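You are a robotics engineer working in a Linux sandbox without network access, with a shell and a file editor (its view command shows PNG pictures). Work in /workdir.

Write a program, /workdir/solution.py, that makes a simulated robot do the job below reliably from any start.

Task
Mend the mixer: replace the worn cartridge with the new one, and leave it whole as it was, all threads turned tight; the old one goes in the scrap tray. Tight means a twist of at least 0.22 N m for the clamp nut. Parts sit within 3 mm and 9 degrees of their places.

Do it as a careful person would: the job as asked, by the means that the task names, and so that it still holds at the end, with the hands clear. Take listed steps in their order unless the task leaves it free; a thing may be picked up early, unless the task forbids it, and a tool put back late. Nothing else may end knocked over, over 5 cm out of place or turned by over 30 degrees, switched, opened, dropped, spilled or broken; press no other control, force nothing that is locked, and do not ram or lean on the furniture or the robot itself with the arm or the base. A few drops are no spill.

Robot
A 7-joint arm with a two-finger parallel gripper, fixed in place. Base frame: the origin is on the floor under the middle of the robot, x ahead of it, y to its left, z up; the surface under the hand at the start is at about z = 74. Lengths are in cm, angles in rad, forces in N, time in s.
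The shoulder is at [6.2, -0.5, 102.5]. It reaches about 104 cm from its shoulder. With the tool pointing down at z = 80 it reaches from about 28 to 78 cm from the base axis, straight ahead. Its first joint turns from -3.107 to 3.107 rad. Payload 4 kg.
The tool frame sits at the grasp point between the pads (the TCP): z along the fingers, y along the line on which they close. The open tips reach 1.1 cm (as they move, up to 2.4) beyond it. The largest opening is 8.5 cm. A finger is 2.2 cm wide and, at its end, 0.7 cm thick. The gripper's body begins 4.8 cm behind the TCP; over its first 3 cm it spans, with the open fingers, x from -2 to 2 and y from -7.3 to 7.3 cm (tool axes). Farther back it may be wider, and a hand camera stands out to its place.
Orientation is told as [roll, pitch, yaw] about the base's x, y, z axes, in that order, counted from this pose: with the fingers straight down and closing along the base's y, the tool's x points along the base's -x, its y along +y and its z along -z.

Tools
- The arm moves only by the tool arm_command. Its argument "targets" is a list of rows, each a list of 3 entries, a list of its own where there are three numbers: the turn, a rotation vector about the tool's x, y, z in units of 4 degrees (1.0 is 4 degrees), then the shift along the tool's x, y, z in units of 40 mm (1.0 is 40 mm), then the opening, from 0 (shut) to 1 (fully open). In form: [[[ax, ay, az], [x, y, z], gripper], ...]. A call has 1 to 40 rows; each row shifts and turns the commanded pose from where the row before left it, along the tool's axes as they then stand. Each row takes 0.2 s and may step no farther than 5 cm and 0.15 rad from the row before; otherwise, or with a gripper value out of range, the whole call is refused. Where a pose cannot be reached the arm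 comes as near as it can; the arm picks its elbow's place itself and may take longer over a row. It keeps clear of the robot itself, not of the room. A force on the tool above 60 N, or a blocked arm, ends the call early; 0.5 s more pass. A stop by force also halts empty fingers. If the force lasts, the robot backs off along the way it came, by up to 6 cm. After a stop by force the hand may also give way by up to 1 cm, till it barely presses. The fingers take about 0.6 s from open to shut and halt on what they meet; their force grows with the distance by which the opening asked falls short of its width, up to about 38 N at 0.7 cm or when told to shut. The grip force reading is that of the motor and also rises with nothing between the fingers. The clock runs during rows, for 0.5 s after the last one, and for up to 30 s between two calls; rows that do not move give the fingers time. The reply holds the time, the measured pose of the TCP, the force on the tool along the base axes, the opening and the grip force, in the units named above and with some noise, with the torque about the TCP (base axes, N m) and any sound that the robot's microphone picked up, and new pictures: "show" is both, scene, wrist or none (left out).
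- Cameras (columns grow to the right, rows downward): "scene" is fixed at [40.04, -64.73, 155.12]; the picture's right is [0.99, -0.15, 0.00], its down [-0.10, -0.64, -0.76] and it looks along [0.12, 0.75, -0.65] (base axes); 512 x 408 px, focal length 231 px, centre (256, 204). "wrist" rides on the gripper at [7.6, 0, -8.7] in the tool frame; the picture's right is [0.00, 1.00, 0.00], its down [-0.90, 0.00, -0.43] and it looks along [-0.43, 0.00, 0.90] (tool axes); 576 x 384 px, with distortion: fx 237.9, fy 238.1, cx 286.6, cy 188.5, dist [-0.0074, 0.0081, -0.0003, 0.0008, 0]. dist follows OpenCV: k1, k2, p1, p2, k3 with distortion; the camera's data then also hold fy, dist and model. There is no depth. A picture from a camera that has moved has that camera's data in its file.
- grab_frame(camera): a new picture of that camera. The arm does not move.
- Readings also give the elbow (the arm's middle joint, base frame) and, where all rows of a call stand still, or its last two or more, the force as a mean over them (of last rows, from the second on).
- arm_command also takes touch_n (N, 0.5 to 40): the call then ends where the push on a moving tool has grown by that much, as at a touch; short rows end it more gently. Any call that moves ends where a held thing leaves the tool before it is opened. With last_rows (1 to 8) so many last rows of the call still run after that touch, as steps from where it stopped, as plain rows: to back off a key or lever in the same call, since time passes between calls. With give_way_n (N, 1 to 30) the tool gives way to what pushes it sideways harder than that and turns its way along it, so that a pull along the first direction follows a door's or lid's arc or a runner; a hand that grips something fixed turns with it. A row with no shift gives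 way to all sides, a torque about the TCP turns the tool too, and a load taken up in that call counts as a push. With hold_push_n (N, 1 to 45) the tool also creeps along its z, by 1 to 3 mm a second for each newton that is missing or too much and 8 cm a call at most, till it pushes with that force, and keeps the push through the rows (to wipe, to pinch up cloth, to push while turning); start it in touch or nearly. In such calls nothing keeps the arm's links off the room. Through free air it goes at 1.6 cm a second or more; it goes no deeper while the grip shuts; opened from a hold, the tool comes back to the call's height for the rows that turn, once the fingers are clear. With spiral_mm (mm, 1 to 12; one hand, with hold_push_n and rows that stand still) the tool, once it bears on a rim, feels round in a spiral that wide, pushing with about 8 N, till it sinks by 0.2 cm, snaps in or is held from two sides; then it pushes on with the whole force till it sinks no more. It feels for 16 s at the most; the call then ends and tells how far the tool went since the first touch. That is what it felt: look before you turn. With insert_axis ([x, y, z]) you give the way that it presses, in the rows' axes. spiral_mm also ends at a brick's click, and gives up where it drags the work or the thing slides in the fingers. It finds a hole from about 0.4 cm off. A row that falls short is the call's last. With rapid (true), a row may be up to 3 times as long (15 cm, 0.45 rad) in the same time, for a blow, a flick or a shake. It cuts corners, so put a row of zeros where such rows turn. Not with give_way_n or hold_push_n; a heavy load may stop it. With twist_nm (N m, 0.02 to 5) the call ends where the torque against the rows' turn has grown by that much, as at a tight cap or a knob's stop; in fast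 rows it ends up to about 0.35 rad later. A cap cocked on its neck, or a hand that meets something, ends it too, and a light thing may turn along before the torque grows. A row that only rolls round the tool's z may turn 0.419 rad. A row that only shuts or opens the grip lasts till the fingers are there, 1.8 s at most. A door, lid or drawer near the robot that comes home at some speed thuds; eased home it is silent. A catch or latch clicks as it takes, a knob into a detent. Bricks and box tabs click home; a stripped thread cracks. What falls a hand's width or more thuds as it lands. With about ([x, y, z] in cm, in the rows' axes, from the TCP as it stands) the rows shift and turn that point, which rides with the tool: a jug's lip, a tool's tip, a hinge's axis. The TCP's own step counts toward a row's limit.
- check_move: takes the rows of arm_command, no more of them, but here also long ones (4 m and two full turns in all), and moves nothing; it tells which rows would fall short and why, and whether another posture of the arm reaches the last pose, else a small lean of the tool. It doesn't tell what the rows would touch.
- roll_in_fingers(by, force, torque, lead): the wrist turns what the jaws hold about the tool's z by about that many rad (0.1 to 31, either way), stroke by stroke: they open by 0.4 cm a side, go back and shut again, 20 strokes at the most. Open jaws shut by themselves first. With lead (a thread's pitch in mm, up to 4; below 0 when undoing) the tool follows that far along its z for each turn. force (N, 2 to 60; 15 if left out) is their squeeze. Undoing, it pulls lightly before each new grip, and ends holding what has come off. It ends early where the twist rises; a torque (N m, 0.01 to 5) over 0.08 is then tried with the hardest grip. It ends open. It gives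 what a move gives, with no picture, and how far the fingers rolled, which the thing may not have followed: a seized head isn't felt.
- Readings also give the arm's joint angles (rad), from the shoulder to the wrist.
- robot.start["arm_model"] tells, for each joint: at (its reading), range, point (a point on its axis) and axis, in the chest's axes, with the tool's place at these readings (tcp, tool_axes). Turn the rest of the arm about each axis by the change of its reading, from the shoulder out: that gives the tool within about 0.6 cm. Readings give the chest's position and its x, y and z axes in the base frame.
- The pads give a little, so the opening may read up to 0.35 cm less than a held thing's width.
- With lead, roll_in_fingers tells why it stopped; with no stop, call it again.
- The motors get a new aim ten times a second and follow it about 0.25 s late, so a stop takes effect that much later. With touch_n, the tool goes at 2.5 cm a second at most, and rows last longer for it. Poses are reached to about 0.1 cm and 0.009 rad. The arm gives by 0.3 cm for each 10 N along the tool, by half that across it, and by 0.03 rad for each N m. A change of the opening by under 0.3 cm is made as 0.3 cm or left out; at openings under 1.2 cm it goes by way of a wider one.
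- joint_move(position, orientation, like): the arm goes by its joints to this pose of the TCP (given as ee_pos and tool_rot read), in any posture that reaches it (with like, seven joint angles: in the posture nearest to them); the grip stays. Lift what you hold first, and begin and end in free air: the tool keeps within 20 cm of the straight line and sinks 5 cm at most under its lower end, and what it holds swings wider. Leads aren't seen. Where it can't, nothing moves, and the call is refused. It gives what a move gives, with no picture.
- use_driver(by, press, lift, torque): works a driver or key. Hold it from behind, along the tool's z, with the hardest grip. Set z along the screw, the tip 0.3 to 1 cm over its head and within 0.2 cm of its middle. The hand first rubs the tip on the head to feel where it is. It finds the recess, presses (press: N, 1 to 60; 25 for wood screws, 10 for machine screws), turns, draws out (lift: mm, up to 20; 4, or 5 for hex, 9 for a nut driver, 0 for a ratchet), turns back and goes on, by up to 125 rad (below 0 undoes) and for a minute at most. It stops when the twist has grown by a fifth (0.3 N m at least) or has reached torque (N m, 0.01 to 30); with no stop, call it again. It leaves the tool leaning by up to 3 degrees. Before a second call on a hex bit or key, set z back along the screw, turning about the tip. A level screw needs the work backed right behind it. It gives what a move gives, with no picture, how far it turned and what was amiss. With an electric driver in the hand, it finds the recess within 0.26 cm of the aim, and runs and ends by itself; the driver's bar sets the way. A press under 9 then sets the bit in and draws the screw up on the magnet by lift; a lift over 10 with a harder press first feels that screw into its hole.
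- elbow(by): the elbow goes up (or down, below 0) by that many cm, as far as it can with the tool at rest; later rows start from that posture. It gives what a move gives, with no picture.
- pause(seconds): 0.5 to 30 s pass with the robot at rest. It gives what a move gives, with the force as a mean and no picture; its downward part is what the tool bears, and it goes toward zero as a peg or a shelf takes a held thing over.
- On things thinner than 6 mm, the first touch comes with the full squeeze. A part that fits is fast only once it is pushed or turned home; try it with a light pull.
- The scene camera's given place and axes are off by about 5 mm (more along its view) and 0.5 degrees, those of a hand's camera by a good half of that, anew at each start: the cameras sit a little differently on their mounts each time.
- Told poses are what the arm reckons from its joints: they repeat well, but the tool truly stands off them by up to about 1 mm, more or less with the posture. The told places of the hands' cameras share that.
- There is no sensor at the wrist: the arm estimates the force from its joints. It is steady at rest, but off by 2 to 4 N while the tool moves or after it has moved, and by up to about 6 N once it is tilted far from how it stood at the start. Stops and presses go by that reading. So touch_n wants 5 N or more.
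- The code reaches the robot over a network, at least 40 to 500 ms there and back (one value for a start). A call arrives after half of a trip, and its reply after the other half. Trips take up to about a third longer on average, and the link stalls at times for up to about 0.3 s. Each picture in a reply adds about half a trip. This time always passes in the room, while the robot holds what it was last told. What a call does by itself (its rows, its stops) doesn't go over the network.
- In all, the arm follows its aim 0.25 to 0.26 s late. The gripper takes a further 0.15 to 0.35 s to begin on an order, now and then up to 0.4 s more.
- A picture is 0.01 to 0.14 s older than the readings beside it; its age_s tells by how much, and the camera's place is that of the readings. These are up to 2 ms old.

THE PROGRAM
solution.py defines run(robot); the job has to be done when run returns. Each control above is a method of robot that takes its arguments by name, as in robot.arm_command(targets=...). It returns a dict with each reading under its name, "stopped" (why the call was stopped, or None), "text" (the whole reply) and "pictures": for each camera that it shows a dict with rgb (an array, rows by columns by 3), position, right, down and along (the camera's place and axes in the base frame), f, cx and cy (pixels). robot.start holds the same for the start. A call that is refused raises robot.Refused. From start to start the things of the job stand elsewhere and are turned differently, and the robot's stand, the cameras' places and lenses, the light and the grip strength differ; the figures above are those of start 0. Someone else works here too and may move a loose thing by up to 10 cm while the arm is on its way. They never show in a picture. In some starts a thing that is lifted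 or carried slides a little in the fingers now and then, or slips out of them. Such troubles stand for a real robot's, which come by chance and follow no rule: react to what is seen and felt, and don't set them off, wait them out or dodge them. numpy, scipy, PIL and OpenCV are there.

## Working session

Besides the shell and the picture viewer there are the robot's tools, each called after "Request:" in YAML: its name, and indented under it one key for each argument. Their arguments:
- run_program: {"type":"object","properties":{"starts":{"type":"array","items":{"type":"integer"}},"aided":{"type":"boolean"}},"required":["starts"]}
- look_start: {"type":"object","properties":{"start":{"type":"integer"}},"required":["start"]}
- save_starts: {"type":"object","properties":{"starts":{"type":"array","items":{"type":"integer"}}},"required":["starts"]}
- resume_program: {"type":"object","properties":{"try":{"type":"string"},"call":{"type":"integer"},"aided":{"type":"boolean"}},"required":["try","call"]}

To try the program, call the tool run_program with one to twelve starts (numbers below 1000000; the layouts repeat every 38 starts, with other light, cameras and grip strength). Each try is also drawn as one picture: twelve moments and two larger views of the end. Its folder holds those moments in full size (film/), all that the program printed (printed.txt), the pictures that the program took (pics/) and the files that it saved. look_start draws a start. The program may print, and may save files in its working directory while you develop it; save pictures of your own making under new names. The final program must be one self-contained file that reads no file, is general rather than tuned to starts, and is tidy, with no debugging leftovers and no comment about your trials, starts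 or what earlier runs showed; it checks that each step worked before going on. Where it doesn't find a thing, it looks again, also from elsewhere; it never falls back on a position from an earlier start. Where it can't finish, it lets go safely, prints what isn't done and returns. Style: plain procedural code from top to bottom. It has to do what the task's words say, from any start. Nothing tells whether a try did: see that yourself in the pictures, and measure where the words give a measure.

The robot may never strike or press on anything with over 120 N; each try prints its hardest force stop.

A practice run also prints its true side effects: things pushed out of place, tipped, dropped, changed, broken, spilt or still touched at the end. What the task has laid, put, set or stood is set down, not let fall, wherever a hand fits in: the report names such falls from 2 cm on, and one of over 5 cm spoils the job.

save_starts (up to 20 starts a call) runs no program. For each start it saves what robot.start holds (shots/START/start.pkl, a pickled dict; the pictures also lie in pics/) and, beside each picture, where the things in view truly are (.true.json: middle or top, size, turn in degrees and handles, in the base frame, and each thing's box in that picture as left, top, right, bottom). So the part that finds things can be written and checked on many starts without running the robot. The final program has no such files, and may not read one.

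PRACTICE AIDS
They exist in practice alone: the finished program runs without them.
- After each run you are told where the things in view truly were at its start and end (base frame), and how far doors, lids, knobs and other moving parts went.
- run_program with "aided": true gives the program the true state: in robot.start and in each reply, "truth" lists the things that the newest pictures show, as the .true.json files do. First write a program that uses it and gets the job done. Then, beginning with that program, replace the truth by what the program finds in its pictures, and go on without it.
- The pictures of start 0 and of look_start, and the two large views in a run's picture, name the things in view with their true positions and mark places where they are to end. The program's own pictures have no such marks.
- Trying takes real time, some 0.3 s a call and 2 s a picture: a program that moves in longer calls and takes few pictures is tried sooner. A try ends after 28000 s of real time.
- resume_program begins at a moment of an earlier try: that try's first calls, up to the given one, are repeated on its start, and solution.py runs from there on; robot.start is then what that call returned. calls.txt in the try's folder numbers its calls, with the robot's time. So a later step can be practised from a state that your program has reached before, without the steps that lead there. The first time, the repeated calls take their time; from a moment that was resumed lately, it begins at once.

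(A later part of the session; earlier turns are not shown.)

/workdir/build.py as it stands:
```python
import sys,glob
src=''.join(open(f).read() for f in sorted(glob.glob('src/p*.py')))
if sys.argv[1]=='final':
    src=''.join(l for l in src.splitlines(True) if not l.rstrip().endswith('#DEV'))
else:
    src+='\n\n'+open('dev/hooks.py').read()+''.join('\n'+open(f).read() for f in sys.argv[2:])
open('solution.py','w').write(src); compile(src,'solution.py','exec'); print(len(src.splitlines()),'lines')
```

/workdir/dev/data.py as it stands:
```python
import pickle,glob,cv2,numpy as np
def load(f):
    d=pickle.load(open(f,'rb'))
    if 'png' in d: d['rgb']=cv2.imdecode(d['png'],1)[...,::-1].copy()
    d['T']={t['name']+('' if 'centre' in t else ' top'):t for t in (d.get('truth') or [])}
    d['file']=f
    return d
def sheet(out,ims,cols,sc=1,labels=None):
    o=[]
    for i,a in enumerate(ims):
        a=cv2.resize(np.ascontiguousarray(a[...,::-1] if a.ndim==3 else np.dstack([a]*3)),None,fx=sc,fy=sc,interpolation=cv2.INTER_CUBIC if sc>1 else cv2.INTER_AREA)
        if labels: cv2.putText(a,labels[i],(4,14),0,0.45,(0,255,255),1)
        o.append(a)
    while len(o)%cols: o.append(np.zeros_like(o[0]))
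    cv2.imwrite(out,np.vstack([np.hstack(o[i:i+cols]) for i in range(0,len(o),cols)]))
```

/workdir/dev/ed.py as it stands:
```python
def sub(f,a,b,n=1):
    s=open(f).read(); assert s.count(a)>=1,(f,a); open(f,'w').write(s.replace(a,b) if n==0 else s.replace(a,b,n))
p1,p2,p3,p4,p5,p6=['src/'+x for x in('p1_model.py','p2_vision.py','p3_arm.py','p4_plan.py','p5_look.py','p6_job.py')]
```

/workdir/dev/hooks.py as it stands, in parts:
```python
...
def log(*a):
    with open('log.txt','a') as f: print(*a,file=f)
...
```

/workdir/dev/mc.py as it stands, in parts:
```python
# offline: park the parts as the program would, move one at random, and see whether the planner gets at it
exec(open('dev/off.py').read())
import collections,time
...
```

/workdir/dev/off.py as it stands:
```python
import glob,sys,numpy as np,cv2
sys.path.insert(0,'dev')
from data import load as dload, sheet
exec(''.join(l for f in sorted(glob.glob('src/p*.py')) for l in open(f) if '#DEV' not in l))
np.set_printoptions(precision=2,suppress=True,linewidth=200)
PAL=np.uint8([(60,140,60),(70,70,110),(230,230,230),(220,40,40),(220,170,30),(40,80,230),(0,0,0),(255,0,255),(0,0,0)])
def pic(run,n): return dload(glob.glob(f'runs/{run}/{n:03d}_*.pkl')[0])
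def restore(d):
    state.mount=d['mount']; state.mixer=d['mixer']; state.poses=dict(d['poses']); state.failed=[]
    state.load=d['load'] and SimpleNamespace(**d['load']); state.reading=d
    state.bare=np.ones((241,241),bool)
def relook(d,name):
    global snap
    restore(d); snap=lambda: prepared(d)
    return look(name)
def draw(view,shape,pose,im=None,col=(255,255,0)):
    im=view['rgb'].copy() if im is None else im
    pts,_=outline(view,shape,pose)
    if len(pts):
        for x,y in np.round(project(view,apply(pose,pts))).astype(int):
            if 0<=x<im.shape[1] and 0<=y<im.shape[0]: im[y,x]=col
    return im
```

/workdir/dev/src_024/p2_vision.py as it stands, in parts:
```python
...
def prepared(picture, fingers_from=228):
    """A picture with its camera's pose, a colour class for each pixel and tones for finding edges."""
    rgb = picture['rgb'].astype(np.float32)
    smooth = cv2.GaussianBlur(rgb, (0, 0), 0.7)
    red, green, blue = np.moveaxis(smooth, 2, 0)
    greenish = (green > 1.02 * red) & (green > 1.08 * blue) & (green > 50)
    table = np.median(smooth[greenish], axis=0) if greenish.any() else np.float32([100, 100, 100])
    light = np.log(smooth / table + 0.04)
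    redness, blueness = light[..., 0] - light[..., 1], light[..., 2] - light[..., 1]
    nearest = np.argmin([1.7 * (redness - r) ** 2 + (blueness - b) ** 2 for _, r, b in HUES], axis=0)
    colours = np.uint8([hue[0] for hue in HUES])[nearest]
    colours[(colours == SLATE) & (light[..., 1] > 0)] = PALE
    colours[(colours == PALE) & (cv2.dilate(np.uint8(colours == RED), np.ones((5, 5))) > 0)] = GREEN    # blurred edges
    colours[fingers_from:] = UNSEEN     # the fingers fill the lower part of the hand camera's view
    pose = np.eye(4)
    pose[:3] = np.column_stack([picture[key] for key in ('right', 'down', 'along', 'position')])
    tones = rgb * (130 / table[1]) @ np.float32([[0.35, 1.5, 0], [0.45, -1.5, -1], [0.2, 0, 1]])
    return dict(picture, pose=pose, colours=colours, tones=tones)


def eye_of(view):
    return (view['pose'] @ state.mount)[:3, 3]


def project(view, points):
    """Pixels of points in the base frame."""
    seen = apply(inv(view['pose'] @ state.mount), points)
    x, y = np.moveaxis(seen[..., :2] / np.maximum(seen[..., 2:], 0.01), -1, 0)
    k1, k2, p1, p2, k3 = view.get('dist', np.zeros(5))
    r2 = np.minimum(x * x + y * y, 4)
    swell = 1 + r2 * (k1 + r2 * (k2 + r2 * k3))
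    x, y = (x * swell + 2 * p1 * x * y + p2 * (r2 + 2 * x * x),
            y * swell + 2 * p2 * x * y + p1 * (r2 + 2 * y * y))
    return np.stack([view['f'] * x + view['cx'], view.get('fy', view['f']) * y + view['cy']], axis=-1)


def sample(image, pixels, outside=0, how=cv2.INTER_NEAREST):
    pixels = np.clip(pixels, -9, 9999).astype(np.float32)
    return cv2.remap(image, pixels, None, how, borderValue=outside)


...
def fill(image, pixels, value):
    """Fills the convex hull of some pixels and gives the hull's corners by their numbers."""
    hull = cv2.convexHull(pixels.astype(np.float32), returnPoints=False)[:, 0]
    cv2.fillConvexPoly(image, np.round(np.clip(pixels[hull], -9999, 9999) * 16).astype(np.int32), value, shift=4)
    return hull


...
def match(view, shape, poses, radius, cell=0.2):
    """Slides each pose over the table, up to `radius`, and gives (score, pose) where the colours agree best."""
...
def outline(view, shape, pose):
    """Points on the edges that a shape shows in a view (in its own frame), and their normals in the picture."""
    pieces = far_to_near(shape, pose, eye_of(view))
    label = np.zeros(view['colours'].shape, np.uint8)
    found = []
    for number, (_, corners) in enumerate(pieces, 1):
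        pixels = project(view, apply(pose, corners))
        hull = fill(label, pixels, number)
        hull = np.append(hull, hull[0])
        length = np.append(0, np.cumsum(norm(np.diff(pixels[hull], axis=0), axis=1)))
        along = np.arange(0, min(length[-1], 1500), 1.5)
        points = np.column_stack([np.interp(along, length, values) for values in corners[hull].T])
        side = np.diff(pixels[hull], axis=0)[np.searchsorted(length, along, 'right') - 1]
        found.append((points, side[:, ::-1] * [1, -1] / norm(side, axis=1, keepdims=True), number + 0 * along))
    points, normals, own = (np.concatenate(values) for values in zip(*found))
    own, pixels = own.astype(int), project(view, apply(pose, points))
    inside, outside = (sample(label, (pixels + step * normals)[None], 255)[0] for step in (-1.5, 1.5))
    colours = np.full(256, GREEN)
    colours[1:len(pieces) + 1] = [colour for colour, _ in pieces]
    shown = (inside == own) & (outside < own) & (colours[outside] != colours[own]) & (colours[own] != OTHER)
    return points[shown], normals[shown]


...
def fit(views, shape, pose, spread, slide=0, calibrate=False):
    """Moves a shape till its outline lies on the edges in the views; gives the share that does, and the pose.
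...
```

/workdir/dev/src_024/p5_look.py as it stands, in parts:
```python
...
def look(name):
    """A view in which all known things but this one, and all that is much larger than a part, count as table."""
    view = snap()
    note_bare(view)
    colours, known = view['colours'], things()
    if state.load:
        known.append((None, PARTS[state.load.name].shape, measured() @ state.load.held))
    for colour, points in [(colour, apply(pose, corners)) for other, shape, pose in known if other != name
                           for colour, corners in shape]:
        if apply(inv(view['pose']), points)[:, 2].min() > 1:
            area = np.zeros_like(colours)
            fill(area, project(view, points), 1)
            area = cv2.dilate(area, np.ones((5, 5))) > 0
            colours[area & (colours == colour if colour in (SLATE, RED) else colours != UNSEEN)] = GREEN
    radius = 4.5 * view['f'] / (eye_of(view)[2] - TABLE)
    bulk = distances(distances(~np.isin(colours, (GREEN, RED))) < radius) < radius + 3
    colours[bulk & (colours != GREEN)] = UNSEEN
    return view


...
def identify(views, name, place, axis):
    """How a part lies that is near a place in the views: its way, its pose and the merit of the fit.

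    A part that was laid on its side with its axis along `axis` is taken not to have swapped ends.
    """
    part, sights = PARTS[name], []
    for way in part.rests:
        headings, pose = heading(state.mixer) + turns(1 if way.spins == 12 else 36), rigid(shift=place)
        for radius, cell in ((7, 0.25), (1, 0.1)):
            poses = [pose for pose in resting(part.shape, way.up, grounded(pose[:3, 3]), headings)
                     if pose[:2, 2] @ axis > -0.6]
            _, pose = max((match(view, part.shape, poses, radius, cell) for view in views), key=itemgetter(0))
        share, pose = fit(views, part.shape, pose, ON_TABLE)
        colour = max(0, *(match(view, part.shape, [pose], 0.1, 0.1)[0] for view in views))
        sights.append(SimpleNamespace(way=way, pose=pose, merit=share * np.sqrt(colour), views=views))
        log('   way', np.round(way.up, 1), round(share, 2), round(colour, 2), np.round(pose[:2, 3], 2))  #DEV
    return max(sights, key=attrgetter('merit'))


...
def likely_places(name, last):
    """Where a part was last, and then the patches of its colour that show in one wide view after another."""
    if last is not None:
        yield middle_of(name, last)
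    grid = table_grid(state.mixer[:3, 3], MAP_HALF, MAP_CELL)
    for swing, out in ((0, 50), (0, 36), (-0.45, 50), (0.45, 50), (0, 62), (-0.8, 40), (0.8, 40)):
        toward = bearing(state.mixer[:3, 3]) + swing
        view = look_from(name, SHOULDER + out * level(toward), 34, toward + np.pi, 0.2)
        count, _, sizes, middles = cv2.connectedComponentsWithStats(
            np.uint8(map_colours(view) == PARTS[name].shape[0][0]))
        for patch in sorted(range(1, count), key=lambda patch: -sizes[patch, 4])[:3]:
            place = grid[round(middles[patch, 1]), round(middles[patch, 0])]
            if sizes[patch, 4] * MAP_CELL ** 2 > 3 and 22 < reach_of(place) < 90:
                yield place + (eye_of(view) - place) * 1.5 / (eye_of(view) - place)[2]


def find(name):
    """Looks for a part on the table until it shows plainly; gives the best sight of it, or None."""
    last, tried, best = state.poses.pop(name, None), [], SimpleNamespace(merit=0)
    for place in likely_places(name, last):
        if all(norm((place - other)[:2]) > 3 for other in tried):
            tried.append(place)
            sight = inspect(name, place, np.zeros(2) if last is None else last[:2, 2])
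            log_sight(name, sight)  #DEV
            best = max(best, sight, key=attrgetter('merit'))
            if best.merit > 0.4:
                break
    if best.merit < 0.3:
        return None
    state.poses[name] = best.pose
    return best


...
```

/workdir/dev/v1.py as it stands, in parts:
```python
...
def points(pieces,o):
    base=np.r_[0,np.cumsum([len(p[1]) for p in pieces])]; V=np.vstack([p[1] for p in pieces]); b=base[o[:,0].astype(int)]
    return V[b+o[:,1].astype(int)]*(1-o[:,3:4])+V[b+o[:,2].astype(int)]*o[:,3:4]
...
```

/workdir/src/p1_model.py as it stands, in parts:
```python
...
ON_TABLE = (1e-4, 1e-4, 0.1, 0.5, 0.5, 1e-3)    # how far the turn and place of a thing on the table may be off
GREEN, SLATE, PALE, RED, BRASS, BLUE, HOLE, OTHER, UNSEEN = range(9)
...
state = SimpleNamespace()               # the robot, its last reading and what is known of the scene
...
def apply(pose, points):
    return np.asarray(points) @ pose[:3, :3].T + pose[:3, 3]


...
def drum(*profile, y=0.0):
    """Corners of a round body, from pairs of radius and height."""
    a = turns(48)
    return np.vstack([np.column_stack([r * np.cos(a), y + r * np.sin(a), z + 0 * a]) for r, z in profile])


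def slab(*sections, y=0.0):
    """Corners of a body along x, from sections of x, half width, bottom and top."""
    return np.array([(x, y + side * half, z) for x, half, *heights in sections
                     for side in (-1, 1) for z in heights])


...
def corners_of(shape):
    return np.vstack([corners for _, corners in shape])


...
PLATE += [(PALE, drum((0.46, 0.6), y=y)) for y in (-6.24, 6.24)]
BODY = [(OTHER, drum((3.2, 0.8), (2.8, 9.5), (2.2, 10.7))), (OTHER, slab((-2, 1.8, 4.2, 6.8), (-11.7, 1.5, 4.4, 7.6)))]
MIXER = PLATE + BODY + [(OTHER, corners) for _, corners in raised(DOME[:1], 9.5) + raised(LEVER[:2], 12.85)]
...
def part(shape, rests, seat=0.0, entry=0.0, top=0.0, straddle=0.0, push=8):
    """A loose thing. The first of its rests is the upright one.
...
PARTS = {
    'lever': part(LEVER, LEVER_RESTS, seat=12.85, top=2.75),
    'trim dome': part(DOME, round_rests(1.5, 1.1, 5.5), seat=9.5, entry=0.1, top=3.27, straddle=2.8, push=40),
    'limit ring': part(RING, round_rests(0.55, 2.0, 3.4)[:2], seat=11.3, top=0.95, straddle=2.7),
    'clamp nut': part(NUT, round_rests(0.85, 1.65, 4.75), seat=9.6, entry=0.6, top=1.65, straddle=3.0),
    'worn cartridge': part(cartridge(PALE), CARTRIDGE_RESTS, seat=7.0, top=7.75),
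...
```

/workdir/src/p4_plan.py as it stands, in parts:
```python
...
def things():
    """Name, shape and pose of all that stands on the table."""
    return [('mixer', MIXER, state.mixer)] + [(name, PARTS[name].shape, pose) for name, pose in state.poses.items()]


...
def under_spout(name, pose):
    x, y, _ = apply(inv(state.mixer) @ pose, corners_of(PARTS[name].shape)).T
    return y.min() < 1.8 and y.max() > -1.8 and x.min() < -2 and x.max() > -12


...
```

Request:
run_program:
  starts: [32,34,25]
  aided: true

```text
start 32: the program ran to its end; ended at 3271 s after 1551 calls; force stops 0; side effects: none; picture: runs/027_start32/film.png
truly, at the start (base frame, cm): new cartridge middle [61.8, -19.6, 77.9], turned -106.0 degrees; mixer lever middle [59.7, -1.0, 88.6], turned -90.0 degrees; trim dome middle [62.5, -1.0, 85.2], turned -90.0 degrees; scrap tray top [60.5, -31.0, 74.4], turned -90.0 degrees
truly, at the end (base frame, cm): new cartridge middle [61.8, -19.6, 77.9], turned -106.0 degrees; limit ring middle [47.5, -16.0, 74.5], turned -142.0 degrees; mixer lever middle [50.9, 15.6, 75.3], turned 59.0 degrees; clamp nut middle [62.5, -1.0, 84.4], turned -90.0 degrees; trim dome middle [52.5, -1.2, 75.7], turned -28.0 degrees; worn cartridge middle [62.6, -1.0, 84.9], turned -90.0 degrees; scrap tray top [60.5, -31.0, 74.4], turned -90.0 degrees
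Setback: the limit ring has slipped.
limit ring True
Setback: the trim dome is not in sight.
Setback: the trim dome is not in sight.
Setback: the trim dome is not in sight.
Setback: the trim dome is not in sight.
trim dome True
lever True
Setback: the limit ring is not in sight.
limit ring True
Setback: the trim dome is not in sight.
Setback: the trim dome is not in sight.
Setback: the trim dome is not in sight.
Setback: the trim dome is not in sight.
Setback: the trim dome is not in sight.
Setback: the trim dome is not in sight.
Setback: the trim dome is not in sight.
Setback: the trim dome is not in sight.
Setback: the trim dome is not in sight.
Setback: the trim dome is not in sight.
trim dome False
lever True

start 34: the program crashed; ended at 1606 s after 798 calls; force stops 0; side effects: none; picture: runs/027_start34/film.png
truly, at the start (base frame, cm): new cartridge middle [71.2, -9.6, 77.9], turned 136.0 degrees; mixer lever middle [69.7, 9.0, 88.6], turned -90.0 degrees; trim dome middle [72.5, 9.0, 85.2], turned -90.0 degrees; scrap tray top [70.5, -21.0, 74.4], turned -90.0 degrees
truly, at the end (base frame, cm): new cartridge middle [71.2, -9.6, 77.9], turned 136.0 degrees; limit ring middle [57.6, -2.9, 74.5], turned 75.0 degrees; mixer lever middle [66.4, 23.9, 75.3], turned -90.0 degrees; clamp nut middle [72.5, 9.0, 84.4], turned -90.0 degrees; trim dome middle [63.2, 9.9, 75.7], turned -1.0 degrees; worn cartridge middle [72.6, 9.0, 84.9], turned -90.0 degrees; scrap tray top [70.5, -21.0, 74.4], turned -90.0 degrees
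limit ring True
Setback: the trim dome is not in sight.
Setback: the trim dome is not in sight.
Setback: the trim dome is not in sight.
Setback: the trim dome is not in sight.
Setback: the trim dome is not in sight.
Setback: the trim dome is not in sight.
Setback: the trim dome is not in sight.
Setback: the trim dome is not in sight.
Setback: the trim dome is not in sight.
Setback: the trim dome is not in sight.
trim dome False
lever True
Setback: the limit ring has slipped.
limit ring True
Traceback (most recent call last):
  File "solution.py", line 1233, in run
    try: tuck(name,rng)
         ~~~~^^^^^^^^^^
  File "solution.py", line 1203, in tuck
    sight=find(name); way=sight.way
                          ^^^^^^^^^
AttributeError: 'NoneType' object has no attribute 'way'

start 25: the program ran to its end; ended at 2155 s after 1041 calls; force stops 0; side effects: none; picture: runs/027_start25/film.png
truly, at the start (base frame, cm): new cartridge middle [49.1, -47.5, 77.9], turned 135.0 degrees; mixer lever middle [38.0, -53.6, 88.6], turned -135.0 degrees; trim dome middle [40.0, -55.5, 85.2], turned -135.0 degrees; scrap tray top [23.8, -59.7, 74.4], turned -116.0 degrees
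truly, at the end (base frame, cm): new cartridge middle [49.1, -47.5, 77.9], turned 135.0 degrees; limit ring middle [31.3, -51.6, 74.5], turned -48.0 degrees; mixer lever middle [43.0, -35.6, 75.6], turned 128.0 degrees; clamp nut middle [40.0, -55.5, 84.4], turned -135.0 degrees; trim dome middle [34.0, -48.1, 75.7], turned 118.0 degrees; worn cartridge middle [40.1, -55.6, 84.9], turned -135.0 degrees; scrap tray top [23.0, -61.6, 74.4], turned -110.0 degrees
limit ring True
trim dome True
Setback: the lever has slipped.
lever True
Setback: the hand cannot get at the limit ring.
Setback: the fingers meet something on the way down to the limit ring.
Setback: the fingers meet something on the way down to the limit ring.
Setback: the hand cannot get at the limit ring.
Setback: the limit ring is no longer where it was.
Setback: the fingers meet something on the way down to the limit ring.
Setback: the fingers meet something on the way down to the limit ring.
Setback: the hand cannot get at the limit ring.
Setback: the hand cannot get at the limit ring.
Setback: the hand cannot get at the limit ring.
limit ring False
Setback: the trim dome is not in sight.
Setback: the trim dome is not in sight.
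Setback: the trim dome is not in sight.
Setback: the trim dome is not in sight.
Setback: the trim dome is not in sight.
Setback: the trim dome is not in sight.
Setback: the trim dome is not in sight.
Setback: the trim dome is not in sight.
Setback: the trim dome is not in sight.
Setback: the trim dome is not in sight.
trim dome False
lever True
```

```bash
cd /workdir && for s in 32 34 25; do echo == $s; dev/L 027_start$s 125 | grep -v "merit 0.[012]\|felt top\|not in sight\|^PLAN\|put down" | head -48; done
```

```text
== 32
SIGHT scrap tray merit 0.65 up [0. 0. 1.] [ 60.4  -30.91] err [-0.1   0.09  0.  ] yaw err 90.1 true tilt 0
SIGHT new cartridge merit 0.82 up [0. 0. 1.] [ 61.65 -19.56] err [-0.01 -0.01 -0.03] yaw err -1.3 true tilt 0
SIGHT lever merit 0.83 up [0. 0. 1.] [65.65 17.11] err [ 0.    0.06 -0.1 ] yaw err 0.1 true tilt 0
SIGHT trim dome merit 0.85 up [0. 0. 1.] [62.57 32.08] err [-0.03 -0.02 -0.06] yaw err -0.3 true tilt 0
SIGHT limit ring merit 0.93 up [0. 0. 1.] [ 47.49 -15.91] err [-0.01  0.09 -0.02] yaw err -0.1 true tilt 0
SIGHT limit ring merit 0.97 up [0. 0. 1.] [ 47.48 -15.94] err [-0.02  0.06 -0.02] yaw err 0.0 true tilt 0
TUCKED limit ring [-11.15   0.51   0.  ]
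SIGHT limit ring merit 0.40 up [0. 0. 1.] [51.34 -0.42] err [-0.06  0.08 -0.02] yaw err 5.0 true tilt 0
AT [-11.15   0.53  -0.  ] True
DRAW limit ring [50.35 -0.99 76.73  0.52 -0.61 -0.  ] [46.88 -2.99 76.73]
SIGHT limit ring merit 0.96 up [0. 0. 1.] [47.78 -2.4 ] err [-0.02 -0.   -0.02] yaw err 5.8 true tilt 0
AT [-14.71  -1.46  -0.  ] False
FREE limit ring
SETBACK the limit ring has slipped
SIGHT limit ring merit 0.96 up [0. 0. 1.] [ 49.31 -15.23] err [ 0.01 -0.03 -0.02] yaw err -166.1 true tilt 180
AT [-13.17 -14.28   0.  ] False
FREE limit ring
SIGHT trim dome merit 0.88 up [0. 0. 1.] [62.59 32.07] err [-0.01 -0.03 -0.06] yaw err -0.2 true tilt 0
TUCKED trim dome [-10.29  -0.82   0.  ]
SIGHT trim dome merit 0.34 up [0. 0. 1.] [52.17 -1.66] 
AT [-10.32  -0.71  -0.  ] True
DRAW trim dome [51.94 -2.05 77.33  1.05 -0.42  0.  ] [48.94 -7.24 77.33]
SIGHT trim dome merit 0.82 up [0. 0. 1.] [49.05 -7.03] 
AT [-13.43  -6.08  -0.  ] False
FREE trim dome
SIGHT lever merit 0.84 up [0. 0. 1.] [65.72 17.09] err [ 0.05  0.02 -0.09] yaw err 0.6 true tilt 0
TUCK SETBACK the lever has slipped
SIGHT lever merit 0.82 up [-0.08  0.   -1.  ] [44.54 24.5 ] 
AT [-17.98  25.44   2.88] False
FREE lever
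SIGHT limit ring merit 0.94 up [0. 0. 1.] [ 47.49 -15.91] 
TUCKED limit ring [-9.39 -0.34  0.  ]
SIGHT limit ring merit 0.32 up [0. 0. 1.] [52.96 -1.29] err [-0.04  0.01 -0.02] yaw err 60.9 true tilt 180
AT [-9.53 -0.34 -0.  ] True
DRAW limit ring [51.97 -0.71 76.73  5.76 -0.61  0.  ] [45.05  3.31 76.73]
SIGHT limit ring merit 0.32 up [0. 0. 1.] [52.61 -1.03] 
AT [-9.88 -0.09 -0.  ] True
DRAW limit ring [51.91 -2.26 76.64  1.05 -0.79  0.  ] [48.9  -7.45 76.64]
SIGHT limit ring merit 0.94 up [0. 0. 1.] [49.57 -6.07] 
AT [-12.91  -5.12  -0.  ] False
FREE limit ring
SIGHT trim dome merit 0.84 up [0. 0. 1.] [47.53 14.09] err [-0.07 -0.01 -0.06] yaw err 175.2 true tilt 0
TUCKED trim dome [-9.92 -0.15  0.  ]
SIGHT lever merit 0.73 up [-0.08  0.   -1.  ] [62.55 17.18] err [0.07 0.06 0.1 ] yaw err 179.9 true tilt 175
NO TUCK lever
SIGHT lever merit 0.75 up [-0.08  0.   -1.  ] [62.53 17.16] err [0.05 0.04 0.1 ] yaw err 179.9 true tilt 175
AT [ 0.02 18.12  2.88] False
FREE lever
== 34
SIGHT scrap tray merit 0.80 up [0. 0. 1.] [ 70.43 -20.94] err [-0.07  0.06  0.  ] yaw err 90.1 true tilt 0
SIGHT new cartridge merit 0.85 up [0. 0. 1.] [71.26 -9.47] err [-0.04  0.02 -0.03] yaw err 1.0 true tilt 0
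SIGHT lever merit 0.83 up [0. 0. 1.] [63.66 27.01] err [ 0.04 -0.01 -0.1 ] yaw err 0.5 true tilt 0
SIGHT trim dome merit 0.82 up [0. 0. 1.] [57.48 -2.98] err [-0.02  0.02 -0.06] yaw err 90.0 true tilt 0
SIGHT limit ring merit 0.92 up [0. 0. 1.] [51.57 15.14] err [-0.03  0.04 -0.02] yaw err 9.0 true tilt 0
SIGHT limit ring merit 0.93 up [0. 0. 1.] [51.54 15.12] err [-0.06  0.02 -0.02] yaw err 9.2 true tilt 0
TUCKED limit ring [-11.22  -0.56  -0.  ]
SIGHT limit ring merit 0.37 up [0. 0. 1.] [61.42  8.31] err [ 0.02  0.01 -0.02] yaw err 12.1 true tilt 0
AT [-11.09  -0.71   0.  ] True
DRAW limit ring [60.42  8.88 76.73  5.76 -0.61  0.  ] [56.96 10.88 76.73]
SIGHT limit ring merit 0.91 up [0. 0. 1.] [58.07 10.34] err [-0.03  0.04 -0.02] yaw err 12.3 true tilt 0
AT [-14.43   1.32   0.  ] False
FREE limit ring
SIGHT trim dome merit 0.82 up [0. 0. 1.] [57.46 -2.96] err [-0.04  0.04 -0.06] yaw err 90.3 true tilt 0
TUCKED trim dome [-9.15  0.89  0.  ]
SIGHT lever merit 0.86 up [0. 0. 1.] [63.65 27.04] err [ 0.04 -0.   -0.1 ] yaw err 0.8 true tilt 0
TUCK SETBACK the lever has slipped
SIGHT lever merit 0.49 up [-0.08  0.   -1.  ] [89.94 10.69] err [ 0.02 -0.03  0.1 ] yaw err -178.4 true tilt 175
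AT [17.44  1.61  2.88] False
SIGHT lever merit 0.87 up [-0.08  0.   -1.  ] [63.77 26.95] err [0.01 0.1  0.1 ] yaw err 180.0 true tilt 175
AT [-8.7  17.93  2.88] False
FREE lever
SIGHT limit ring merit 0.92 up [0. 0. 1.] [51.54 15.03] err [ 0.04  0.03 -0.02] yaw err 133.2 true tilt 0
TUCK SETBACK the limit ring has slipped
SIGHT limit ring merit 0.96 up [1. 0. 0.] [55.57 10.05] err [-0.01  0.02 -0.  ] yaw err 179.2 true tilt 90
AT [-16.94   1.04   1.7 ] False
SETBACK the limit ring has slipped
SIGHT limit ring merit 0.95 up [0. 0. 1.] [54.6  -3.05] err [-0.    0.05 -0.02] yaw err -165.8 true tilt 180
AT [-17.93 -12.05   0.  ] False
FREE limit ring
== 25
SIGHT scrap tray merit 0.70 up [0. 0. 1.] [ 23.63 -59.72] err [-0.17 -0.02  0.  ] yaw err 89.3 true tilt 0
SIGHT new cartridge merit 0.80 up [0. 0. 1.] [ 49.24 -47.44] err [ 0.04 -0.04 -0.02] yaw err -0.1 true tilt 0
SIGHT lever merit 0.83 up [0. 0. 1.] [ 58.11 -37.45] err [ 0.09  0.01 -0.1 ] yaw err 0.7 true tilt 0
SIGHT trim dome merit 0.84 up [0. 0. 1.] [ 39.93 -37.48] err [ 0.03  0.02 -0.06] yaw err 89.8 true tilt 0
SIGHT limit ring merit 0.96 up [0. 0. 1.] [ 21.9  -40.55] err [ 0.    0.05 -0.02] yaw err -15.9 true tilt 0
SIGHT limit ring merit 0.93 up [0. 0. 1.] [ 21.91 -40.54] err [ 0.01  0.06 -0.02] yaw err -16.2 true tilt 0
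TUCKED limit ring [-11.15   1.87   0.  ]
SIGHT limit ring merit 0.90 up [0. 0. 1.] [ 29.46 -35.29] err [-0.04  0.01 -0.02] yaw err 141.8 true tilt 0
AT [-21.71   6.89  -0.  ] False
FREE limit ring
SIGHT trim dome merit 0.85 up [0. 0. 1.] [ 39.9  -37.49] err [ 0.    0.01 -0.06] yaw err 90.6 true tilt 0
TUCKED trim dome [-11.31  -2.38   0.  ]
SIGHT trim dome merit 0.60 up [0. 0. 1.] [ 30.16 -49.26] err [-0.04  0.04 -0.06] yaw err -139.9 true tilt 0
AT [-11.34  -2.49  -0.  ] True
DRAW trim dome [ 29.71 -49.7   77.32   0.79  -0.61   0.  ] [ 26.89 -52.54  77.32]
SIGHT trim dome merit 0.77 up [0. 0. 1.] [ 27.43 -52.05] err [-0.07  0.05 -0.06] yaw err -139.7 true tilt 0
AT [-11.29  -6.4   -0.  ] False
SIGHT trim dome merit 0.83 up [0. 0. 1.] [ 39.9  -34.45] err [ 0.    0.05 -0.06] yaw err 160.1 true tilt 0
AT [-14.91  14.87  -0.  ] False
FREE trim dome
SIGHT lever merit 0.83 up [0. 0. 1.] [ 58.1  -37.47] err [ 0.09 -0.01 -0.09] yaw err 0.8 true tilt 0
TUCKED lever [-10.71  -1.54   0.  ]
SIGHT lever merit 0.67 up [0. 0. 1.] [ 31.19 -49.  ] err [ 0.04  0.04 -0.1 ] yaw err 0.4 true tilt 0
AT [-10.79  -1.58   0.01] True
DRAW lever [ 30.68 -49.25  77.1    0.44  -0.42   0.  ] [ 27.06 -50.96  77.1 ]
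SIGHT lever merit 0.81 up [0. 0. 1.] [ 27.53 -50.67] err [-0.01  0.05 -0.1 ] yaw err 0.7 true tilt 0
AT [-12.19  -5.35   0.01] False
SIGHT lever merit 0.80 up [0. 0. 1.] [ 58.01 -37.62] err [-0.04  0.05 -0.1 ] yaw err -1.0 true tilt 0
AT [ 0.14 25.42  0.01] False
FREE lever
SETBACK the lever has slipped
SIGHT lever merit 0.61 up [0.13 0.99 0.  ] [ 59.96 -35.13] err [-0.1   0.23  0.01] yaw err -90.4 true tilt 90
AT [-0.24 28.56  1.96] False
FREE lever
SIGHT limit ring merit 0.96 up [0. 0. 1.] [ 22.   -40.55] err [-0.   -0.05 -0.02] yaw err 140.9 true tilt 0
TUCKED limit ring [-9.83  0.11  0.  ]
SIGHT limit ring merit 0.35 up [1. 0. 0.] [ 17.   -63.63] err [-16.3  -15.67   1.2 ] yaw err -159.1 true tilt 0
AT [-10.48 -21.96   1.7 ] False
SETBACK the hand cannot get at the limit ring
SIGHT limit ring merit 0.38 up [1. 0. 0.] [ 16.92 -63.36] err [-16.37 -15.4    1.2 ] yaw err 23.9 true tilt 0
SIGHT limit ring merit 0.41 up [1. 0. 0.] [ 16.84 -63.59] err [-16.45 -15.63   1.2 ] yaw err -158.3 true tilt 0
AT [-10.62 -22.05   1.7 ] False
SETBACK the fingers meet something on the way down to the limit ring
SIGHT limit ring merit 0.39 up [1. 0. 0.] [ 16.86 -63.73] err [-16.44 -15.76   1.2 ] yaw err -159.3 true tilt 0
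SIGHT limit ring merit 0.38 up [1. 0. 0.] [ 16.86 -63.75] err [-16.44 -15.79   1.2 ] yaw err -158.2 true tilt 0
AT [-10.52 -22.13   1.7 ] False
SETBACK the fingers meet something on the way down to the limit ring
SIGHT limit ring merit 0.41 up [1. 0. 0.] [ 16.92 -63.72] err [-16.39 -15.75   1.2 ] yaw err 21.1 true tilt 0
```

```bash
cd /workdir && grep -n "TUCKED trim dome" -A26 runs/027_start34/log.txt | grep "picture\|SIGHT\|way" | cut -c1-120; grep -n "TUCKED limit ring" -A22 runs/027_start32/log.txt | grep "picture\|SIGHT\|way" | cut -c1-120 | head -20;  grep -n "TUCKED trim dome" -A126 runs/027_start32/log.txt | grep "picture\|SIGHT" | cut -c1-120 | head -20
```

```text
284-      . picture 57 look_from-likely_places
286-      . picture 58 look_from-inspect
288-      . picture 59 look_from-inspect
289-   way [0. 0. 1.] 0.34 0.39 [63.42  9.04]
290-   way [1. 0. 0.] 0.26 0.42 [63.15 10.2 ]
291-   way [-0. -0. -1.] 0.23 0.36 [63.53 12.41]
292-SIGHT trim dome merit 0.21 up [0. 0. 1.] [63.42  9.04] err [ 0.22 -0.86 -0.06] yaw err -88.5 true tilt 0
294-      . picture 60 look_from-likely_places
296-      . picture 61 look_from-inspect
298-      . picture 62 look_from-inspect
299-   way [0. 0. 1.] 0.05 0.12 [32.76  9.87]
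300-   way [1. 0. 0.] 0.04 0.12 [31.45  8.21]
301-   way [-0. -0. -1.] 0.06 0.1 [32.83 10.19]
174-      . picture 38 look_from-likely_places
176-      . picture 39 look_from-likely_places
178-      . picture 40 look_from-likely_places
180-      . picture 41 look_from-inspect
182-      . picture 42 look_from-inspect
183-   way [0. 0. 1.] 0.59 0.46 [51.34 -0.42]
184-   way [1. 0. 0.] 0.4 0.47 [50.78 -0.83]
185-SIGHT limit ring merit 0.40 up [0. 0. 1.] [51.34 -0.42] err [-0.06  0.08 -0.02] yaw err 5.0 true tilt 0
187-      . picture 43 look_from-likely_places
1038-      . picture 242 look_from-likely_places
1040-      . picture 243 look_from-likely_places
1042-      . picture 244 look_from-likely_places
1044-      . picture 245 look_from-inspect
1046-      . picture 246 look_from-inspect
1047-   way [0. 0. 1.] 0.47 0.45 [52.96 -1.29]
1048-   way [1. 0. 0.] 0.33 0.46 [52.82 -2.53]
1049-SIGHT limit ring merit 0.32 up [0. 0. 1.] [52.96 -1.29] err [-0.04  0.01 -0.02] yaw err 60.9 true tilt 180
1051-      . picture 247 look_from-likely_places
308-      . picture 61 look_from-likely_places
310-      . picture 62 look_from-inspect
312-      . picture 63 look_from-inspect
317-      . picture 64 look_from-inspect
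319-      . picture 65 look_from-inspect
324-      . picture 66 look_from-inspect
326-      . picture 67 look_from-inspect
330-SIGHT trim dome merit 0.19 up [0. 0. 1.] [ 79.98 -14.97] 
332-      . picture 68 look_from-inspect
334-      . picture 69 look_from-inspect
338-SIGHT trim dome merit 0.21 up [-0. -0. -1.] [52.23 -1.55] 
340-      . picture 70 look_from-likely_places
342-      . picture 71 look_from-likely_places
344-      . picture 72 look_from-inspect
346-      . picture 73 look_from-inspect
350-SIGHT trim dome merit 0.21 up [1. 0. 0.] [ 80.09 -14.46] 
352-      . picture 74 look_from-inspect
354-      . picture 75 look_from-inspect
359-      . picture 76 look_from-inspect
361-      . picture 77 look_from-inspect
```

```bash
cd /workdir && cat > /tmp/u.py <<'EOF'
exec(open('dev/off.py').read())
ims=[];cs=[]
for run,n,name,pl in [('027_start34',57,'trim dome',(63.2,9.9)),('027_start34',58,'trim dome',(63.2,9.9)),('027_start34',59,'trim dome',(63.2,9.9)),('027_start32',245,'limit ring',(53,-1.3)),('027_start32',246,'limit ring',(53,-1.3))]:
    v=relook(pic(run,n),name); c=np.int32(np.clip(project(v,np.array([[*pl,75.5]]))[0],(50,50),(526,334)))
    cut=lambda im: cv2.resize(im[c[1]-50:c[1]+50,c[0]-50:c[0]+50],None,fx=3,fy=3,interpolation=cv2.INTER_NEAREST)
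    ims.append(cut(v['rgb'])); cs.append(cut(PAL[v['colours']]))
cv2.imwrite('/tmp/u.png',np.vstack([np.hstack(ims),np.hstack(cs)])[...,::-1])
EOF
python /tmp/u.py
```

```text
(no output)
```

View /tmp/u.png

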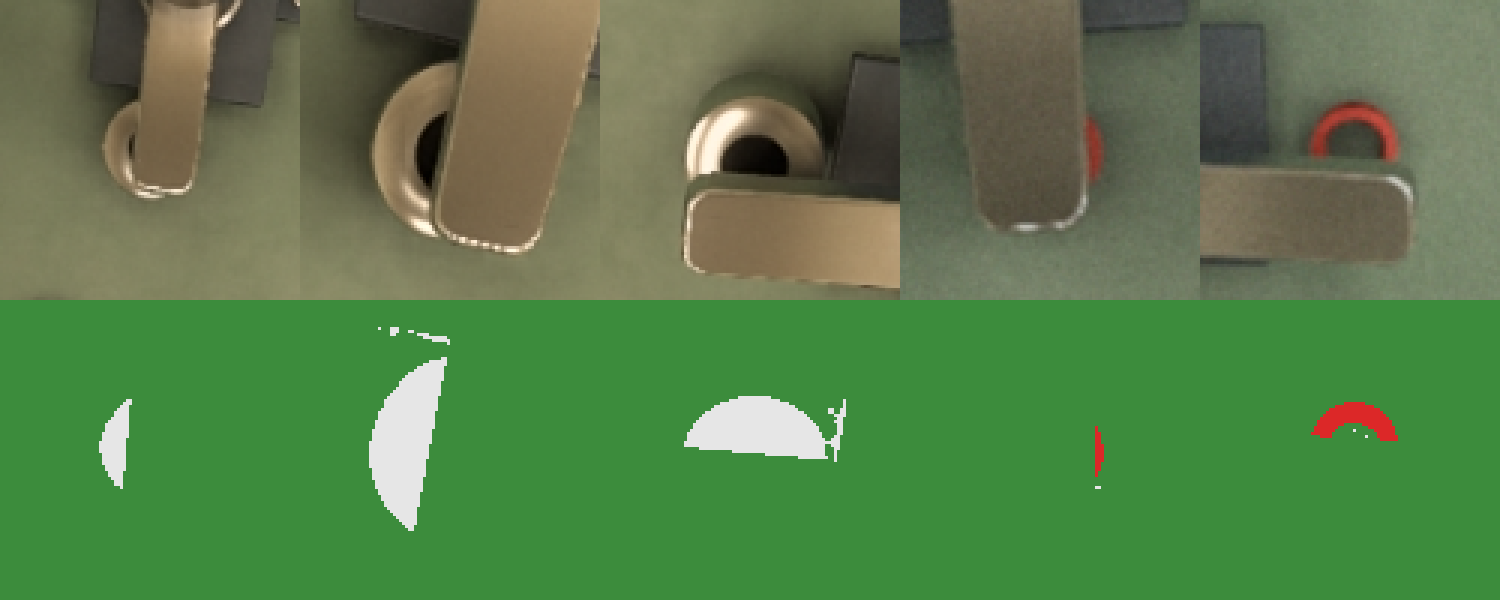

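```bash
cd /workdir && python - <<'EOF'
exec(open('dev/ed.py').read())
sub(p2,"return dict(picture, pose=pose, colours=colours, tones=tones)","return dict(picture, pose=pose, colours=colours, tones=tones, hidden=np.zeros_like(colours))")
sub(p2,"""    return points[shown], normals[shown]""","""    shown &= sample(view['hidden'], pixels[None])[0] == 0
    return points[shown], normals[shown]""")
sub(p5,"""    colours, known = view['colours'], things()
""","""    colours, known = view['colours'], things()
    spout = apply(state.mixer, SPOUT)
    if in_front(view, spout):
        fill(view['hidden'], project(view, spout), 1)
""")
sub(p5,"if apply(inv(view['pose']), points)[:, 2].min() > 1:","if in_front(view, points):")
sub(p2,"def project(view, points):","""def in_front(view, points):
    return apply(inv(view['pose']), points)[:, 2].min() > 1


def project(view, points):""")
sub(p1,"BODY = [(OTHER, drum((3.2, 0.8), (2.8, 9.5), (2.2, 10.7))), (OTHER, slab((-2, 1.8, 4.2, 6.8), (-11.7, 1.5, 4.4, 7.6)))]",
"SPOUT = slab((-2, 1.8, 4.2, 6.8), (-11.7, 1.5, 4.4, 7.6))\nBODY = [(OTHER, drum((3.2, 0.8), (2.8, 9.5), (2.2, 10.7))), (OTHER, SPOUT)]")
EOF
cat > dev/ident.py <<'EOF'
# offline: re-identify from the saved pairs of views
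exec(open('dev/off.py').read())
import re
if len(sys.argv)>3: exec(sys.argv[3])
TN={'lever':'mixer lever'}
for run in sys.argv[1].split(','):
    L=open(f'runs/{run}/log.txt').read().split('\n'); pics=[]; seen=set()
    for l in L:
        if m:=re.match(r'\s+\. picture (\d+) look_from-inspect',l): pics.append(int(m[1]))
        if m:=re.match(r'SIGHT (.*) merit (\S+) up \[(.*?)\] \[(.*?)\]',l):
            name=m[1]; place=np.array([*map(float,m[4].split()),74]); ds=[pic(run,n) for n in pics[-2:]]
            restore(ds[1]); rel=apply(inv(state.mixer),place)
            key=(name,*np.round(place[:2]/3))
            if key in seen or (sys.argv[2]=='under' and not(-16<rel[0]<-5 and abs(rel[1])<5)): continue
            seen.add(key)
            s=identify([relook(d,name) for d in ds],name,place,np.zeros(2))
            t=[t for d in ds for t in d['truth'] or [] if t['name']==TN.get(name,name) and 'centre' in t]
            c=corners_of(PARTS[name].shape); mid=apply(s.pose,(c.min(0)+c.max(0))/2)
            print(run,pics[-1],name,'was',m[2],'now %.2f'%s.merit,np.round(s.way.up,1),apply(inv(state.mixer),s.pose[:3,3])[:2],'err',(mid-t[0]['centre'])[:2] if t else '?')
EOF
python dev/ident.py 027_start32,027_start34,027_start25,025_start4 under
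```

```text
027_start32 42 limit ring was 0.40 now 0.66 [0. 0. 1.] [-11.15   0.53] err [-0.06  0.08]
027_start32 50 limit ring was 0.96 now 0.96 [0. 0. 1.] [-14.71  -1.46] err [-0.02 -0.  ]
027_start32 69 trim dome was 0.21 now 0.32 [0. 0. 1.] [-10.2   -0.47] err ?
027_start32 246 limit ring was 0.32 now 0.59 [0. 0. 1.] [-9.52 -0.33] err [-0.03  0.03]
027_start32 291 trim dome was 0.26 now 0.39 [0. 0. 1.] [-9.98 -0.19] err [0.01 0.06]
027_start32 489 trim dome was 0.26 now 0.38 [0. 0. 1.] [-9.99 -0.15] err [0.  0.1]
027_start34 41 limit ring was 0.37 now 0.57 [0. 0. 1.] [-11.09  -0.71] err [0.02 0.01]
027_start34 50 limit ring was 0.91 now 0.91 [0. 0. 1.] [-14.43   1.33] err [-0.03  0.04]
027_start34 59 trim dome was 0.21 now 0.34 [0. 0. 1.] [-9.09  0.01] err [ 0.22 -0.86]
027_start25 51 trim dome was 0.60 now 0.65 [0. 0. 1.] [-11.34  -2.49] err [-0.04  0.05]
027_start25 70 lever was 0.67 now 0.74 [0. 0. 1.] [-10.78  -1.56] err [0.06 0.04]
027_start25 103 limit ring was 0.19 now 0.56 [0. 0. 1.] [-9.93  0.23] err [-0.03  0.07]
027_start25 188 trim dome was 0.18 now 0.37 [0. 0. 1.] [-9.63  0.18] err [-0.75 -0.47]
025_start4 57 trim dome was 0.59 now 0.68 [0. 0. 1.] [-11.08  -2.72] err [ 0.02 -0.07]
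```

```bash
cd /workdir && python - <<'EOF'
exec(open('dev/ed.py').read())
sub(p5,"share, pose = fit(views, part.shape, pose, ON_TABLE)","share, pose = fit(views, part.shape, pose, ON_TABLE, slide=9 * under_spout(name, pose))")
EOF
python dev/ident.py 027_start32,027_start34,027_start25,025_start4 under; python dev/ident.py 025_start26,025_start28,025_start16,025_start36,025_start22,021_start24,021_start30 all | awk '{print}' | cut -c1-130 | awk '{w=0; for(i=1;i<=NF;i++){if($i=="was")a=$(i+1); if($i=="now")b=$(i+1)}; if ((a-b)>0.03||(b-a)>0.03) print}'
```

```text
027_start32 42 limit ring was 0.40 now 0.65 [0. 0. 1.] [-11.15   0.53] err [-0.06  0.08]
027_start32 50 limit ring was 0.96 now 0.96 [0. 0. 1.] [-14.71  -1.46] err [-0.02 -0.  ]
027_start32 69 trim dome was 0.21 now 0.45 [0. 0. 1.] [-10.29  -0.66] err ?
027_start32 246 limit ring was 0.32 now 0.60 [0. 0. 1.] [-9.52 -0.33] err [-0.03  0.03]
027_start32 291 trim dome was 0.26 now 0.39 [0. 0. 1.] [-9.98 -0.19] err [0.01 0.06]
027_start32 489 trim dome was 0.26 now 0.38 [0. 0. 1.] [-9.99 -0.15] err [-0.   0.1]
027_start34 41 limit ring was 0.37 now 0.57 [0. 0. 1.] [-11.09  -0.71] err [0.02 0.01]
027_start34 50 limit ring was 0.91 now 0.91 [0. 0. 1.] [-14.43   1.33] err [-0.03  0.04]
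027_start34 59 trim dome was 0.21 now 0.37 [0. 0. 1.] [-9.34  0.82] err [-0.04 -0.06]
027_start25 51 trim dome was 0.60 now 0.65 [0. 0. 1.] [-11.34  -2.49] err [-0.04  0.05]
027_start25 70 lever was 0.67 now 0.74 [0. 0. 1.] [-10.78  -1.57] err [0.05 0.04]
027_start25 103 limit ring was 0.19 now 0.56 [0. 0. 1.] [-9.93  0.23] err [-0.03  0.08]
027_start25 188 trim dome was 0.18 now 0.48 [0. 0. 1.] [-9.37  0.95] err [-0.02 -0.12]
025_start4 57 trim dome was 0.59 now 0.68 [0. 0. 1.] [-11.08  -2.72] err [ 0.01 -0.07]
021_start24 108 lever was 0.28 now 0.22 [0. 0. 1.] [18.23  1.82] err [  1.39 -23.55]
021_start30 30 trim dome was 0.10 now 0.22 [1. 0. 0.] [14.43 -7.27] err [16.02 -7.33]
```

```bash
cd /workdir && python - <<'EOF'
exec(open('dev/ed.py').read())
sub(p5,'''    """Where a part was last, and then the patches of its colour that show in one wide view after another."""''',
'''    """Where a part was last, the patches of its colour in one wide view after another, and under the spout."""''')
sub(p5,'''                yield place + (eye_of(view) - place) * 1.5 / (eye_of(view) - place)[2]
''','''                yield place + (eye_of(view) - place) * 1.5 / (eye_of(view) - place)[2]
    yield apply(state.mixer, (-9.5, 0, 0))
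''')
sub(p5,"best.merit > 0.4:","best.merit > 0.5:")
EOF
python build.py dev; rm -rf dev/src_024; cp -r src dev/src_028
```

```text
1209 lines
```

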